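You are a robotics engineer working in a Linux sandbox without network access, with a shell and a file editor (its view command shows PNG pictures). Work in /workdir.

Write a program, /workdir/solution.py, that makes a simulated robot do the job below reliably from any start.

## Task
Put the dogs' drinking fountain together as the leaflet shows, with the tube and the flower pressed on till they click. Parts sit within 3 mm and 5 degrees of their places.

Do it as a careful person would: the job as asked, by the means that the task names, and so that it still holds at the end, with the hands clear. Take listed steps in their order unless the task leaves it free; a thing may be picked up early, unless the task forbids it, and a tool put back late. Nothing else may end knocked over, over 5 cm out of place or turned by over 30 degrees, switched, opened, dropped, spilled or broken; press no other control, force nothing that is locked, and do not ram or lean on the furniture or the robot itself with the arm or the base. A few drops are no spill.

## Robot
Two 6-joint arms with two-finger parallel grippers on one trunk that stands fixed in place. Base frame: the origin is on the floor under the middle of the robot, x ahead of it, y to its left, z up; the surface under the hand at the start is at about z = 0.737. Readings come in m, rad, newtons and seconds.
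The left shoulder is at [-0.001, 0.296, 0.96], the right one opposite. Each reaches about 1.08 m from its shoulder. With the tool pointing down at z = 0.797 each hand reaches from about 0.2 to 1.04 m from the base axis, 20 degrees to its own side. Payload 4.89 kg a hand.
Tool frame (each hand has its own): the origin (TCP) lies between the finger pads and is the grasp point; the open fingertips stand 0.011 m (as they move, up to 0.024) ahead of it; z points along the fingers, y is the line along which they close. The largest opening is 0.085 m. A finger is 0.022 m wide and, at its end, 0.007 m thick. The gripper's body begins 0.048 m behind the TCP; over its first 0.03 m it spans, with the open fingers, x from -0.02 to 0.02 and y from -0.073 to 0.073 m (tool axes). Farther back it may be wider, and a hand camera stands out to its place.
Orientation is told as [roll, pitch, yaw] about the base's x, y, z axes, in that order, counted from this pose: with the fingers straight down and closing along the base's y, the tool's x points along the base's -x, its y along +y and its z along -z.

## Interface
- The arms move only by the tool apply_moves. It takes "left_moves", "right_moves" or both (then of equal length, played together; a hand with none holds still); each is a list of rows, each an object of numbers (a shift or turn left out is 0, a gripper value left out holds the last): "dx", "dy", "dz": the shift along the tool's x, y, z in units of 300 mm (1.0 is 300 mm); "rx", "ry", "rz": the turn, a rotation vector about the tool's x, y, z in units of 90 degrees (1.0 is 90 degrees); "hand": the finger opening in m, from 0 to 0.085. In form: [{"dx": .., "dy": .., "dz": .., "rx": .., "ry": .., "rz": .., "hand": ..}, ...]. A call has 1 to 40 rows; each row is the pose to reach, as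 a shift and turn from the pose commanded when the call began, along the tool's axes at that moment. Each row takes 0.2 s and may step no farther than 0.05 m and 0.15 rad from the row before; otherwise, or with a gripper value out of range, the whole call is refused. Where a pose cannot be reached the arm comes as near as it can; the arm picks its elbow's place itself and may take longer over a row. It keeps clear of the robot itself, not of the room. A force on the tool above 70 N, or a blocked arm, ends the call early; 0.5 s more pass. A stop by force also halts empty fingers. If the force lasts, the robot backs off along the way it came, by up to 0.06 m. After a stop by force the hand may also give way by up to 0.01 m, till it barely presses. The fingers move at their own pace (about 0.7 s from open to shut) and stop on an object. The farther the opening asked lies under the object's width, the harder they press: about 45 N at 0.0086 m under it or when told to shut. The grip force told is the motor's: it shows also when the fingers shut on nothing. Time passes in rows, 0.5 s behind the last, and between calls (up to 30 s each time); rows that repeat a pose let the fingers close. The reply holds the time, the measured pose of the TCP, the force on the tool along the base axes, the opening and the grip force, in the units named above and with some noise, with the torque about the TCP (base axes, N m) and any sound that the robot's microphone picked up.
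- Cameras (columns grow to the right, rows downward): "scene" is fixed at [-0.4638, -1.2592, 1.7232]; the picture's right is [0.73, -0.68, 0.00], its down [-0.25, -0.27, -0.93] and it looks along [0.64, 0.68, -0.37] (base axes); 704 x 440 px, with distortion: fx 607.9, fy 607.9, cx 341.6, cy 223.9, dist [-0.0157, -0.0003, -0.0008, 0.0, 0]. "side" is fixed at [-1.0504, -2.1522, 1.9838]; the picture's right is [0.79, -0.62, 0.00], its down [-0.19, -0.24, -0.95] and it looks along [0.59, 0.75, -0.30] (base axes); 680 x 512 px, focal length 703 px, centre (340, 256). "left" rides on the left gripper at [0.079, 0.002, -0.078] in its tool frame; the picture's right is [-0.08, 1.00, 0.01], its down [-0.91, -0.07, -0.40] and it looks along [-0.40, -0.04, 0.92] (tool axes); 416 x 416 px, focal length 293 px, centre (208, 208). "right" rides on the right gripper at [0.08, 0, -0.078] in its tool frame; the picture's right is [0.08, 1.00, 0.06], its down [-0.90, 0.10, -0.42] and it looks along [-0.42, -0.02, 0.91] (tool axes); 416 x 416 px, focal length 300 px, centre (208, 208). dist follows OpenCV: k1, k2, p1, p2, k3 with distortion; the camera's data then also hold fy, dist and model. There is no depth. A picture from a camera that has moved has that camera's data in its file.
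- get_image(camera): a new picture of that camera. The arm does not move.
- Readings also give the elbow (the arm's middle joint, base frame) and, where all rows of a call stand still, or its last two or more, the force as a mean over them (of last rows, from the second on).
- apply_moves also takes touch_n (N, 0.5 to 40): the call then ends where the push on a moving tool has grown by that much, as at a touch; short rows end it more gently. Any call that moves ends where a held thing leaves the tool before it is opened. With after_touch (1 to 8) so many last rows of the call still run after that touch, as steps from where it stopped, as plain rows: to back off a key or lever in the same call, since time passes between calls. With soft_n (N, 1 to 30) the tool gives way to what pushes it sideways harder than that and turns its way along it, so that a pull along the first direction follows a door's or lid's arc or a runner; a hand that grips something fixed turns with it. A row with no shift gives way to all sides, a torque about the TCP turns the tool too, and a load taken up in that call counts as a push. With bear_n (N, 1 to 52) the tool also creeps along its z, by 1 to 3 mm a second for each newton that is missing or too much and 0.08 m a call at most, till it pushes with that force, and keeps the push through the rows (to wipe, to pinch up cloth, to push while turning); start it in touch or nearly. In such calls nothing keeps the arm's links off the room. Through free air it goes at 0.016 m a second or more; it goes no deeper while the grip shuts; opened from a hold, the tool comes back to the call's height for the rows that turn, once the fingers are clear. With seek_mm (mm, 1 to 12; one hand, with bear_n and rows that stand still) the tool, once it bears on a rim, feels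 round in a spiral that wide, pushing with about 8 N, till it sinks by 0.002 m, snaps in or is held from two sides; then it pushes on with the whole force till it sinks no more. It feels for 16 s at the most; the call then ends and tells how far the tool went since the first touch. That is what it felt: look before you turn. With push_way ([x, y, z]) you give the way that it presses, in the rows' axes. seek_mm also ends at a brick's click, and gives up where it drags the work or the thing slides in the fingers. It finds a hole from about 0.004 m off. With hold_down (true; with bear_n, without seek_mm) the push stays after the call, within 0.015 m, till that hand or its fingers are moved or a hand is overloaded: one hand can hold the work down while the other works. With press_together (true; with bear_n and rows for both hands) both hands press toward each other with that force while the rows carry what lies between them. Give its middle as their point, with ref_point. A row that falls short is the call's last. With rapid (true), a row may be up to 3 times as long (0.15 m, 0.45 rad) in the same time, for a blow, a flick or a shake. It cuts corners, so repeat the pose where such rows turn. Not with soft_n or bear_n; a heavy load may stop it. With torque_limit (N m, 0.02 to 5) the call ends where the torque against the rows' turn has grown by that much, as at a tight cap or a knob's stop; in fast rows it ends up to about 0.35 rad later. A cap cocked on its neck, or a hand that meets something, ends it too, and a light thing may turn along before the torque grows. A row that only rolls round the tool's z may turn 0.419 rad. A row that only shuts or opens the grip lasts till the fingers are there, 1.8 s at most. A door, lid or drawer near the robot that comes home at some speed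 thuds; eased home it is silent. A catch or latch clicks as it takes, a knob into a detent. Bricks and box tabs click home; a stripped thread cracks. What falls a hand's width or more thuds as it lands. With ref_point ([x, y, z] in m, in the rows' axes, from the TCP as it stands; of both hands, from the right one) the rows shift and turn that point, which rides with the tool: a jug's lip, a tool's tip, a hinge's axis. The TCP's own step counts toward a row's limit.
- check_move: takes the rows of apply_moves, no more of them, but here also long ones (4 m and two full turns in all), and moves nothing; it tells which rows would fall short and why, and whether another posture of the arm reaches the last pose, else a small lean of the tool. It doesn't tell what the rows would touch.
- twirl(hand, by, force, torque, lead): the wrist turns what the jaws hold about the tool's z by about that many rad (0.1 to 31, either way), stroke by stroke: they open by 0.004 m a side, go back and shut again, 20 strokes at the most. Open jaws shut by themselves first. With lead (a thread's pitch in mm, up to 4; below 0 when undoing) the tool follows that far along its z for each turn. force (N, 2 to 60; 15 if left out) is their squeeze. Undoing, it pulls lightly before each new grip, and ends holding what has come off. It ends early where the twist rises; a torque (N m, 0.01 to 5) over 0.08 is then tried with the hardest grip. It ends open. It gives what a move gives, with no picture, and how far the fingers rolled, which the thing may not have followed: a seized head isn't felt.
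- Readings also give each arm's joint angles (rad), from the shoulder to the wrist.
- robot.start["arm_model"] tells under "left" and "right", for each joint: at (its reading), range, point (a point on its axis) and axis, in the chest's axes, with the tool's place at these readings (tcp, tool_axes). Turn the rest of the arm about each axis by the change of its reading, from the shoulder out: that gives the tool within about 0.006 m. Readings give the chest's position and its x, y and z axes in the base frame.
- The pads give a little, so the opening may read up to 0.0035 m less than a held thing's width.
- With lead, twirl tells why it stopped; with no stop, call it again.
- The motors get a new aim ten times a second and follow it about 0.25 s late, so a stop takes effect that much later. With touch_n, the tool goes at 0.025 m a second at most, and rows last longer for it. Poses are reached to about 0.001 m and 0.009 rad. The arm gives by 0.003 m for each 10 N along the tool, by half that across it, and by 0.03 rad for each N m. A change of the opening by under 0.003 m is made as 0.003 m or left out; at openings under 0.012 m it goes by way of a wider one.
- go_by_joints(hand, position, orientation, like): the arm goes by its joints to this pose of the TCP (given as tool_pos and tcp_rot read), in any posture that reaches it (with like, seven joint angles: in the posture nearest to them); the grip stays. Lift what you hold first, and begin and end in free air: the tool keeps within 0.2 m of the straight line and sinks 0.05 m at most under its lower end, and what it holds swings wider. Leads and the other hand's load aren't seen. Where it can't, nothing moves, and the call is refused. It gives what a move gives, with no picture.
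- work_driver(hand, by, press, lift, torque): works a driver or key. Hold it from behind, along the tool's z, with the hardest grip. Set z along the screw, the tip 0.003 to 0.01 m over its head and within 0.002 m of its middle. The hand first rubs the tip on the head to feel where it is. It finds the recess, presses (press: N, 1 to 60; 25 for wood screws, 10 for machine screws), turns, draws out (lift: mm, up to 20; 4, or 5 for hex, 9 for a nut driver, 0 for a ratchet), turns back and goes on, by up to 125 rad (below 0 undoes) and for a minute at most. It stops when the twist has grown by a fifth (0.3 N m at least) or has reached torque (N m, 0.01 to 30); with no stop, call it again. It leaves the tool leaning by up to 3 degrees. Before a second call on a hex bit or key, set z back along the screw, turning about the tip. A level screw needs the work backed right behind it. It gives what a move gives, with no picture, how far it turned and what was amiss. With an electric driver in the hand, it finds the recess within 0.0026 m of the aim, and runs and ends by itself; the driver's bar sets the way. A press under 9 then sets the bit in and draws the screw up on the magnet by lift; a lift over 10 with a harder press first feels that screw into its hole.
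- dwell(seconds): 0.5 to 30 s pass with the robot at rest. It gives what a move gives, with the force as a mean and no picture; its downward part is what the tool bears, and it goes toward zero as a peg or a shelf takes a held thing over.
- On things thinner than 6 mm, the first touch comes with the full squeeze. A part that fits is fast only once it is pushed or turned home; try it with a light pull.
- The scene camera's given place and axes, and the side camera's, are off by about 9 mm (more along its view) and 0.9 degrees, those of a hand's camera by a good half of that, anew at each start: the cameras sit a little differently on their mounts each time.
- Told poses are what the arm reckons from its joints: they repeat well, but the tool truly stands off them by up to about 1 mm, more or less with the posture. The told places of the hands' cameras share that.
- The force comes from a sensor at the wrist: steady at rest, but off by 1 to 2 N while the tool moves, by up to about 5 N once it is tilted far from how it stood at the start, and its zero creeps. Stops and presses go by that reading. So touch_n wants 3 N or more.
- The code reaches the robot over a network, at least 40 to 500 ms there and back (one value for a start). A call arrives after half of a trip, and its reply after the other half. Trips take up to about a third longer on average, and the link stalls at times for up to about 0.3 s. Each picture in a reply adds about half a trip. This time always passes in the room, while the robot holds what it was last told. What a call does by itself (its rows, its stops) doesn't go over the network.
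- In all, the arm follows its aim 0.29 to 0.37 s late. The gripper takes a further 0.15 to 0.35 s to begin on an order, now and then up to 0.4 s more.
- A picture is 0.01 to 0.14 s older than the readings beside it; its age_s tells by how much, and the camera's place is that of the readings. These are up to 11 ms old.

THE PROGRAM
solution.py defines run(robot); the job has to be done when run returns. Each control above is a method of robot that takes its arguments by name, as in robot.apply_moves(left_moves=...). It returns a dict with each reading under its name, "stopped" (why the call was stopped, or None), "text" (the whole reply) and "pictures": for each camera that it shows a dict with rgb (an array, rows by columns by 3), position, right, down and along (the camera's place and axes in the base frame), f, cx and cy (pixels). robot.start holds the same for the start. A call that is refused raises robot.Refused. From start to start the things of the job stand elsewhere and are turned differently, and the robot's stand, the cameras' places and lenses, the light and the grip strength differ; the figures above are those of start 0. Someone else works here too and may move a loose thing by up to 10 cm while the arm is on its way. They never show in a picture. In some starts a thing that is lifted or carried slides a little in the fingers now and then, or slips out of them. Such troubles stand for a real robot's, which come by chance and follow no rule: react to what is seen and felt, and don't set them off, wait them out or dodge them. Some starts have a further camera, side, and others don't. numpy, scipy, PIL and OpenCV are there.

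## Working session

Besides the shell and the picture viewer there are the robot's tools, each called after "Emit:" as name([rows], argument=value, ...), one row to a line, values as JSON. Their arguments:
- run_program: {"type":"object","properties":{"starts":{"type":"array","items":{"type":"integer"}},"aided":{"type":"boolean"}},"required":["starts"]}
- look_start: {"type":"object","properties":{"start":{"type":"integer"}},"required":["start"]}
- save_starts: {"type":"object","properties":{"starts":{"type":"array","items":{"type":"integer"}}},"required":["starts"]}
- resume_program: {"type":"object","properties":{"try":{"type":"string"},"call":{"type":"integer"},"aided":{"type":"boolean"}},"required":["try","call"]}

Start 0 reads:
t: 0.0
left_tool_pos: [0.56, 0.0248, 1.0907]
left_tcp_rot: [0.0, 0.0, 0.0]
left_force: [0.0, 0.0, 0.0]
left_wrist_torque: [0.0, 0.0, 0.0]
left_finger_gap: 0.0851
left_grasp_force: 0.1
left_joint angles: [0.457, 0.316, 0.0, 1.333, 1.651, 1.571, 0.457]
left_elbow: [0.176, 0.355, 1.364]
right_tool_pos: [0.4339, -0.4409, 1.0854]
right_tcp_rot: [-0.002, -0.002, 0.002]
right_force: [0.0, 0.0, 0.0]
right_wrist_torque: [0.0, 0.0, 0.0]
right_finger_gap: 0.0851
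right_grasp_force: 0.1
right_joint angles: [-0.421, -0.339, 0.0, 1.995, 1.658, 1.571, -0.422]
right_elbow: [-0.0659, -0.3561, 1.361]
chest position: [0.0001, 0.0, 0.96]
chest axes: [[1.0, 0.0, 0.0], [0.0, 1.0, 0.0], [0.0, 0.0, 1.0]]
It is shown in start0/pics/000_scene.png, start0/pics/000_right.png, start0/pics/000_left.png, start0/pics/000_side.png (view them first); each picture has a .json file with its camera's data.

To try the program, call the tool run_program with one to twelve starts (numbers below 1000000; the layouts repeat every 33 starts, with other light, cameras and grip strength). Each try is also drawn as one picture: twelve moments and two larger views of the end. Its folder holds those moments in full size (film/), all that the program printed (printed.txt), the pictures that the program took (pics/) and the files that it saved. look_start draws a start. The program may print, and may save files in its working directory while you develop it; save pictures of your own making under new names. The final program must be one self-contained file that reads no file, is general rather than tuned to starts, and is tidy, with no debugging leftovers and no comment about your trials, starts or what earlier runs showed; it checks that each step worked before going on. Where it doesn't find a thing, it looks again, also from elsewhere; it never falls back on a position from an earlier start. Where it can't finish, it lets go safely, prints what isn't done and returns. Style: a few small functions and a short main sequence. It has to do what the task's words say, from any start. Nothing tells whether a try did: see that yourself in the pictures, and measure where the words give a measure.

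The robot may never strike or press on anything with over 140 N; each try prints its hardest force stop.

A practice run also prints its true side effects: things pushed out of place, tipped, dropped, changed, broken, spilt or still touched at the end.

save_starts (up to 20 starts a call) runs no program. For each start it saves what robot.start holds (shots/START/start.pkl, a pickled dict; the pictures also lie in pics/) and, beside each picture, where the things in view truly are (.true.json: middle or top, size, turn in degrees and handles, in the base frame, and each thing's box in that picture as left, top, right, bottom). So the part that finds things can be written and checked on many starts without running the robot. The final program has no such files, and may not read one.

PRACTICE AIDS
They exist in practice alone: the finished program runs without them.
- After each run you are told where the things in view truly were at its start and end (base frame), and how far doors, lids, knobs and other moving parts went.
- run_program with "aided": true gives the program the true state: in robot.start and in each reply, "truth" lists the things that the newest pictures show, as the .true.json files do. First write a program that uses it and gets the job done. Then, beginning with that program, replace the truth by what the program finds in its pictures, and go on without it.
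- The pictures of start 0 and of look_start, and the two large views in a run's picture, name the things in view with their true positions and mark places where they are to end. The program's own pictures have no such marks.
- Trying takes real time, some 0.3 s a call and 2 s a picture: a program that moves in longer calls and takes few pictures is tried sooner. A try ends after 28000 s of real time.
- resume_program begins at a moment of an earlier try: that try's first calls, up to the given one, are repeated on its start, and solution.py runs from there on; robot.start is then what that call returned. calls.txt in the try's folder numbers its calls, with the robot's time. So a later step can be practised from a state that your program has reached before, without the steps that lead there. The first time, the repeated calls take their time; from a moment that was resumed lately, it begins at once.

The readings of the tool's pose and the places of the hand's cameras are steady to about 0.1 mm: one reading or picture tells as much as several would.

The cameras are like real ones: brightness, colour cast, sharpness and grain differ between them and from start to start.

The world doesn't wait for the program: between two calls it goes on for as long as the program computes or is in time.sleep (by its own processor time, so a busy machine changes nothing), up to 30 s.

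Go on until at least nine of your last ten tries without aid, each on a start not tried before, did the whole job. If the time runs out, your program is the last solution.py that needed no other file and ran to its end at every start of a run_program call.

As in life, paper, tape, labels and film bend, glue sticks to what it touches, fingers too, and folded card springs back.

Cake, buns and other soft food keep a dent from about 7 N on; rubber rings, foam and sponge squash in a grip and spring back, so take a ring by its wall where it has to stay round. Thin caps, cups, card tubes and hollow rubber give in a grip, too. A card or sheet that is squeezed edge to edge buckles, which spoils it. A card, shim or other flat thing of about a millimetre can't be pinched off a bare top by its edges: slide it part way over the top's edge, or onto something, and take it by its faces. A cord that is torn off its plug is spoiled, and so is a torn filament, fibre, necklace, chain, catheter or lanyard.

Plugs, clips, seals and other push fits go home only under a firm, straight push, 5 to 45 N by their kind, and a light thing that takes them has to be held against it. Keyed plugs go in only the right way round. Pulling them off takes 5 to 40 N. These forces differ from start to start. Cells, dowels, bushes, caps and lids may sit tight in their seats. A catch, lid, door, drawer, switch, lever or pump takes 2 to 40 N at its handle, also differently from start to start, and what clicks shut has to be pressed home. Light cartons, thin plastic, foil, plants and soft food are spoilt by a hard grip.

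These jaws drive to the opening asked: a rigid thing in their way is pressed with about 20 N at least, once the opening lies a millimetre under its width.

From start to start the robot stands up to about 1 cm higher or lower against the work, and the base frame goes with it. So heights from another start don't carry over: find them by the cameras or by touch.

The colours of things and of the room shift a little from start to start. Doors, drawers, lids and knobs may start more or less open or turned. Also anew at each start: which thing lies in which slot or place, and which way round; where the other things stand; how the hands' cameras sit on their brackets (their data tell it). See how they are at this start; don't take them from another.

```bash
cd /workdir && ls -laR . | head -50 && for f in start0/pics/*.json; do echo $f; cat $f; echo; done; nproc; free -g; python3 -V
```

```text
.:
total 16
drwxr-xr-x  4 agent agent 4096 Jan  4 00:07 .
drwxr-xr-x 22 root  root  4096 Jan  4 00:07 ..
drwxr-xr-x  2 agent agent 4096 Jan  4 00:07 pics
drwxr-xr-x  3 agent agent 4096 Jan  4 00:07 start0

./pics:
total 8
drwxr-xr-x 2 agent agent 4096 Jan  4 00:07 .
drwxr-xr-x 4 agent agent 4096 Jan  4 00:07 ..

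./start0:
total 12
drwxr-xr-x 3 agent agent 4096 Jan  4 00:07 .
drwxr-xr-x 4 agent agent 4096 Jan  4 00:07 ..
drwxr-xr-x 2 agent agent 4096 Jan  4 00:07 pics

./start0/pics:
total 1432
drwxr-xr-x 2 agent agent   4096 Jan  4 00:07 .
drwxr-xr-x 3 agent agent   4096 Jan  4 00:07 ..
-rw-r--r-- 1 agent agent    198 Jan  1  1970 000_left.json
-rw-r--r-- 1 agent agent 212432 Jan  1  1970 000_left.png
-rw-r--r-- 1 agent agent    198 Jan  1  1970 000_right.json
-rw-r--r-- 1 agent agent 258756 Jan  1  1970 000_right.png
-rw-r--r-- 1 agent agent    277 Jan  1  1970 000_scene.json
-rw-r--r-- 1 agent agent 445164 Jan  1  1970 000_scene.png
-rw-r--r-- 1 agent agent    196 Jan  1  1970 000_side.json
-rw-r--r-- 1 agent agent 516622 Jan  1  1970 000_side.png
start0/pics/000_left.json
{"position": [0.4827, 0.0265, 1.1688], "right": [0.0767, 0.997, -0.0086], "down": [0.913, -0.0668, 0.4024], "along": [0.4007, -0.0387, -0.9154], "f": 293.3, "cx": 208.0, "cy": 208.0, "age_s": 0.039}
start0/pics/000_right.json
{"position": [0.3526, -0.4405, 1.164], "right": [-0.0826, 0.9949, -0.0575], "down": [0.904, 0.099, 0.4161], "along": [0.4197, -0.0176, -0.9075], "f": 299.7, "cx": 208.0, "cy": 208.0, "age_s": 0.014}
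start0/pics/000_scene.json
{"position": [-0.4638, -1.2592, 1.7232], "right": [0.7303, -0.6832, 0.0], "down": [-0.2509, -0.2682, -0.9301], "along": [0.6354, 0.6792, -0.3673], "f": 607.9, "cx": 341.6, "cy": 223.9, "fy": 607.9, "dist": [-0.0157, -0.0003, -0.0008, 0.0, 0], "model": "radial", "age_s": 0.083}
start0/pics/000_side.json
{"position": [-1.0504, -2.1522, 1.9838], "right": [0.7851, -0.6193, 0.0], "down": [-0.1883, -0.2387, -0.9527], "along": [0.59, 0.748, -0.304], "f": 703.4, "cx": 340.0, "cy": 256.0, "age_s": 0.093}
2
               total        used        free      shared  buff/cache   available
Mem:               3           0           3           0           0           3
Swap:              0           0           0
Python 3.13.15
```

View /workdir/start0/pics/000_scene.png

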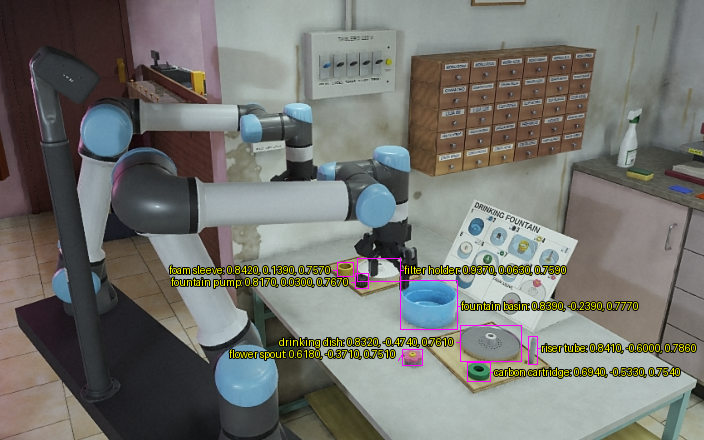

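View /workdir/start0/pics/000_right.png

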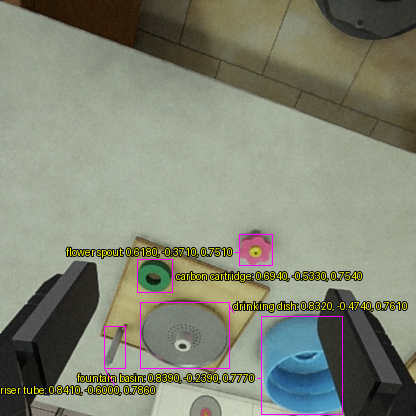

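View /workdir/start0/pics/000_left.png

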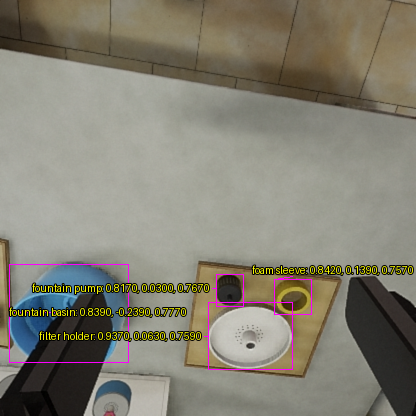

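View /workdir/start0/pics/000_side.png

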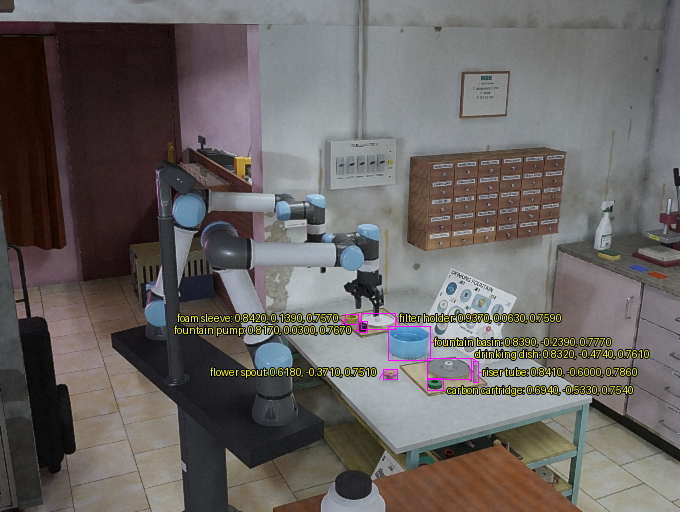

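Emit:
save_starts(starts=[0,1,2,3,4,5,6,7,8,9,10,11,12,13,14,15,16,17,18,19])

```text
shots/0: start.pkl, pics/000_scene.true.json, pics/000_right.true.json, pics/000_left.true.json, pics/000_side.true.json
shots/1: start.pkl, pics/000_scene.true.json, pics/000_right.true.json, pics/000_left.true.json, pics/000_side.true.json
shots/2: start.pkl, pics/000_scene.true.json, pics/000_right.true.json, pics/000_left.true.json, pics/000_side.true.json
shots/3: start.pkl, pics/000_scene.true.json, pics/000_right.true.json, pics/000_left.true.json, pics/000_side.true.json
shots/4: start.pkl, pics/000_scene.true.json, pics/000_right.true.json, pics/000_left.true.json, pics/000_side.true.json
shots/5: start.pkl, pics/000_scene.true.json, pics/000_right.true.json, pics/000_left.true.json, pics/000_side.true.json
shots/6: start.pkl, pics/000_scene.true.json, pics/000_right.true.json, pics/000_left.true.json, pics/000_side.true.json
shots/7: start.pkl, pics/000_scene.true.json, pics/000_right.true.json, pics/000_left.true.json, pics/000_side.true.json
shots/8: start.pkl, pics/000_scene.true.json, pics/000_right.true.json, pics/000_left.true.json, pics/000_side.true.json
shots/9: start.pkl, pics/000_scene.true.json, pics/000_right.true.json, pics/000_left.true.json, pics/000_side.true.json
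shots/10: start.pkl, pics/000_scene.true.json, pics/000_right.true.json, pics/000_left.true.json, pics/000_side.true.json
shots/11: start.pkl, pics/000_scene.true.json, pics/000_right.true.json, pics/000_left.true.json, pics/000_side.true.json
shots/12: start.pkl, pics/000_scene.true.json, pics/000_right.true.json, pics/000_left.true.json, pics/000_side.true.json
shots/13: start.pkl, pics/000_scene.true.json, pics/000_right.true.json, pics/000_left.true.json, pics/000_side.true.json
shots/14: start.pkl, pics/000_scene.true.json, pics/000_right.true.json, pics/000_left.true.json, pics/000_side.true.json
shots/15: start.pkl, pics/000_scene.true.json, pics/000_right.true.json, pics/000_left.true.json, pics/000_side.true.json
shots/16: start.pkl, pics/000_scene.true.json, pics/000_right.true.json, pics/000_left.true.json, pics/000_side.true.json
shots/17: start.pkl, pics/000_scene.true.json, pics/000_right.true.json, pics/000_left.true.json, pics/000_side.true.json
shots/18: start.pkl, pics/000_scene.true.json, pics/000_right.true.json, pics/000_left.true.json, pics/000_side.true.json
shots/19: start.pkl, pics/000_scene.true.json, pics/000_right.true.json, pics/000_left.true.json, pics/000_side.true.json
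```

```bash
cd /workdir && ls -R shots/0 && cat shots/0/pics/*scene.true.json; python3 -c "
import pickle
d=pickle.load(open('shots/0/start.pkl','rb'))
for k,v in d.items():
    if k!='pictures': print(k,v)
for k,v in d['pictures'].items(): print(k,{a:(b if a!='rgb' else b.shape) for a,b in v.items()})
"; pip list 2>/dev/null
```

```text
shots/0:
pics
start.pkl

shots/0/pics:
000_left.json
000_left.png
000_left.true.json
000_right.json
000_right.png
000_right.true.json
000_scene.json
000_scene.png
000_scene.true.json
000_side.json
000_side.png
000_side.true.json
{"time_s": 0.0, "things": [{"name": "fountain basin", "centre": [0.839, -0.239, 0.777], "size": [0.171, 0.171, 0.08], "yaw": -98.0, "tilt": 0, "foot_top_z": [0.737, 0.817], "box": [400, 280, 457, 329]}, {"name": "fountain pump", "centre": [0.817, 0.03, 0.767], "size": [0.043, 0.043, 0.044], "yaw": -174.0, "tilt": 0, "foot_top_z": [0.745, 0.789], "box": [355, 273, 368, 288]}, {"name": "foam sleeve", "centre": [0.842, 0.139, 0.757], "size": [0.058, 0.058, 0.024], "yaw": 84.0, "tilt": 0, "foot_top_z": [0.745, 0.769], "box": [337, 262, 353, 276]}, {"name": "filter holder", "centre": [0.937, 0.063, 0.759], "size": [0.156, 0.156, 0.028], "yaw": -175.0, "tilt": 0, "foot_top_z": [0.745, 0.773], "box": [357, 258, 400, 281]}, {"name": "carbon cartridge", "centre": [0.694, -0.533, 0.754], "size": [0.058, 0.058, 0.018], "yaw": 73.0, "tilt": 0, "foot_top_z": [0.745, 0.763], "box": [467, 362, 490, 381]}, {"name": "drinking dish", "centre": [0.832, -0.474, 0.761], "size": [0.17, 0.17, 0.032], "yaw": -107.0, "tilt": 0, "foot_top_z": [0.745, 0.777], "box": [460, 325, 521, 361]}, {"name": "riser tube", "centre": [0.841, -0.6, 0.786], "size": [0.015, 0.015, 0.082], "yaw": -127.0, "tilt": 0, "foot_top_z": [0.745, 0.827], "box": [528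, 336, 537, 364]}, {"name": "flower spout", "centre": [0.618, -0.371, 0.751], "size": [0.054, 0.054, 0.028], "yaw": 145.0, "tilt": 0, "foot_top_z": [0.737, 0.765], "box": [402, 349, 422, 365]}]}stopped None
text t: 0.0
left_tool_pos: [0.56, 0.0248, 1.0907]
left_tcp_rot: [0.0, 0.0, 0.0]
left_force: [0.0, 0.0, 0.0]
left_wrist_torque: [0.0, 0.0, 0.0]
left_finger_gap: 0.0851
left_grasp_force: 0.1
left_joint angles: [0.457, 0.316, 0.0, 1.333, 1.651, 1.571, 0.457]
left_elbow: [0.176, 0.355, 1.364]
right_tool_pos: [0.4339, -0.4409, 1.0854]
right_tcp_rot: [-0.002, -0.002, 0.002]
right_force: [0.0, 0.0, 0.0]
right_wrist_torque: [0.0, 0.0, 0.0]
right_finger_gap: 0.0851
right_grasp_force: 0.1
right_joint angles: [-0.421, -0.339, 0.0, 1.995, 1.658, 1.571, -0.422]
right_elbow: [-0.0659, -0.3561, 1.361]
chest position: [0.0001, 0.0, 0.96]
chest axes: [[1.0, 0.0, 0.0], [0.0, 1.0, 0.0], [0.0, 0.0, 1.0]]
t 0.0
left_tool_pos [0.56, 0.0248, 1.0907]
left_tcp_rot [0.0, 0.0, 0.0]
left_force [0.0, 0.0, 0.0]
left_wrist_torque [0.0, 0.0, 0.0]
left_finger_gap 0.0851
left_grasp_force 0.1
left_joint angles [0.457, 0.316, 0.0, 1.333, 1.651, 1.571, 0.457]
left_elbow [0.176, 0.355, 1.364]
right_tool_pos [0.4339, -0.4409, 1.0854]
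right_tcp_rot [-0.002, -0.002, 0.002]
right_force [0.0, 0.0, 0.0]
right_wrist_torque [0.0, 0.0, 0.0]
right_finger_gap 0.0851
right_grasp_force 0.1
right_joint angles [-0.421, -0.339, 0.0, 1.995, 1.658, 1.571, -0.422]
right_elbow [-0.0659, -0.3561, 1.361]
chest position [0.0001, 0.0, 0.96]
chest axes [[1.0, 0.0, 0.0], [0.0, 1.0, 0.0], [0.0, 0.0, 1.0]]
arm_model {'left': {'at': [0.45675, 0.3166, 0.0, 1.33413, 1.65091, 1.57062, 0.45693], 'range': [[-2.96706, 2.96706], [-1.65806, 1.95477], [0.0, 0.0], [0.03491, 2.86234], [-1.15192, 4.76475], [-2.96706, 2.96706], [-3.05433, 3.05433]], 'point': [[0.06, 0.42, 0.0], [-0.0009, 0.2961, 0.0], [-0.0009, 0.2961, 0.0], [0.1756, 0.3554, 0.4039], [0.5263, 0.183, 0.3726], [0.4703, 0.069, 0.3726], [0.5601, 0.0249, 0.2726]], 'axis': [[0.0, 0.0, -1.0], [0.4411, 0.8975, 0.0], [0.0, 0.0, 0.0], [0.4411, 0.8975, 0.0], [-0.4411, -0.8975, 0.0], [0.8975, -0.4411, 0.0003], [-0.0002, 0.0003, 1.0]], 'slides': [False, False, False, False, False, False, False], 'tcp': [0.5601, 0.0248, 0.1306], 'tool_axes': [[-1.0, -0.0001, -0.0002], [-0.0001, 1.0, -0.0003], [0.0002, -0.0003, -1.0]]}, 'right': {'at': [-0.42132, -0.33877, 0.0, 1.99561, 1.65876, 1.57149, -0.42272], 'range': [[-2.96706, 2.96706], [-1.65806, 1.95477], [0.0, 0.0], [0.03491, 2.86234], [-1.15192, 4.76475], [-2.96706, 2.96706], [-3.05433, 3.05433]], 'point': [[0.06, -0.42, 0.0], [0.1164, -0.2941, 0.0], [0.1164, -0.2941, 0.0], [-0.066, -0.3559, 0.4008], [0.2904, -0.5156, 0.3672], [0.3423, -0.3997, 0.3672], [0.4337, -0.4407, 0.2673]], 'axis': [[0.0, 0.0, 1.0], [0.409, 0.9125, 0.0], [0.0, 0.0, 0.0], [0.409, 0.9125, 0.0], [-0.409, -0.9125, 0.0], [-0.9125, 0.409, -0.0019], [0.0015, -0.0013, -1.0]], 'slides': [False, False, False, False, False, False, False], 'tcp': [0.4339, -0.4409, 0.1253], 'tool_axes':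 [[-1.0, -0.0013, -0.0015], [-0.0013, 1.0, -0.0013], [0.0015, -0.0013, -1.0]]}}
scene {'position': array([-0.4638, -1.2592,  1.7232]), 'right': array([ 0.7303, -0.6832,  0.    ]), 'down': array([-0.2509, -0.2682, -0.9301]), 'along': array([ 0.6354,  0.6792, -0.3673]), 'f': 607.9, 'cx': 341.6, 'cy': 223.9, 'fy': 607.9, 'dist': array([-0.0157, -0.0003, -0.0008,  0.    ,  0.    ]), 'model': 'radial', 'age_s': 0.083, 'rgb': (440, 704, 3)}
right {'position': array([ 0.3526, -0.4405,  1.164 ]), 'right': array([-0.0826,  0.9949, -0.0575]), 'down': array([0.904 , 0.099 , 0.4161]), 'along': array([ 0.4197, -0.0176, -0.9075]), 'f': 299.7, 'cx': 208.0, 'cy': 208.0, 'age_s': 0.014, 'rgb': (416, 416, 3)}
left {'position': array([0.4827, 0.0265, 1.1688]), 'right': array([ 0.0767,  0.997 , -0.0086]), 'down': array([ 0.913 , -0.0668,  0.4024]), 'along': array([ 0.4007, -0.0387, -0.9154]), 'f': 293.3, 'cx': 208.0, 'cy': 208.0, 'age_s': 0.039, 'rgb': (416, 416, 3)}
side {'position': array([-1.0504, -2.1522,  1.9838]), 'right': array([ 0.7851, -0.6193,  0.    ]), 'down': array([-0.1883, -0.2387, -0.9527]), 'along': array([ 0.59 ,  0.748, -0.304]), 'f': 703.4, 'cx': 340.0, 'cy': 256.0, 'age_s': 0.093, 'rgb': (512, 680, 3)}
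```

Emit:
save_starts(starts=[20,21,22,23,24,25,26,27,28,29,30,31,32])

```text
shots/20: start.pkl, pics/000_scene.true.json, pics/000_right.true.json, pics/000_left.true.json, pics/000_side.true.json
shots/21: start.pkl, pics/000_scene.true.json, pics/000_right.true.json, pics/000_left.true.json, pics/000_side.true.json
shots/22: start.pkl, pics/000_scene.true.json, pics/000_right.true.json, pics/000_left.true.json, pics/000_side.true.json
shots/23: start.pkl, pics/000_scene.true.json, pics/000_right.true.json, pics/000_left.true.json, pics/000_side.true.json
shots/24: start.pkl, pics/000_scene.true.json, pics/000_right.true.json, pics/000_left.true.json, pics/000_side.true.json
shots/25: start.pkl, pics/000_scene.true.json, pics/000_right.true.json, pics/000_left.true.json, pics/000_side.true.json
shots/26: start.pkl, pics/000_scene.true.json, pics/000_right.true.json, pics/000_left.true.json, pics/000_side.true.json
shots/27: start.pkl, pics/000_scene.true.json, pics/000_right.true.json, pics/000_left.true.json, pics/000_side.true.json
shots/28: start.pkl, pics/000_scene.true.json, pics/000_right.true.json, pics/000_left.true.json, pics/000_side.true.json
shots/29: start.pkl, pics/000_scene.true.json, pics/000_right.true.json, pics/000_left.true.json, pics/000_side.true.json
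shots/30: start.pkl, pics/000_scene.true.json, pics/000_right.true.json, pics/000_left.true.json, pics/000_side.true.json
shots/31: start.pkl, pics/000_scene.true.json, pics/000_right.true.json, pics/000_left.true.json, pics/000_side.true.json
shots/32: start.pkl, pics/000_scene.true.json, pics/000_right.true.json, pics/000_left.true.json, pics/000_side.true.json
```

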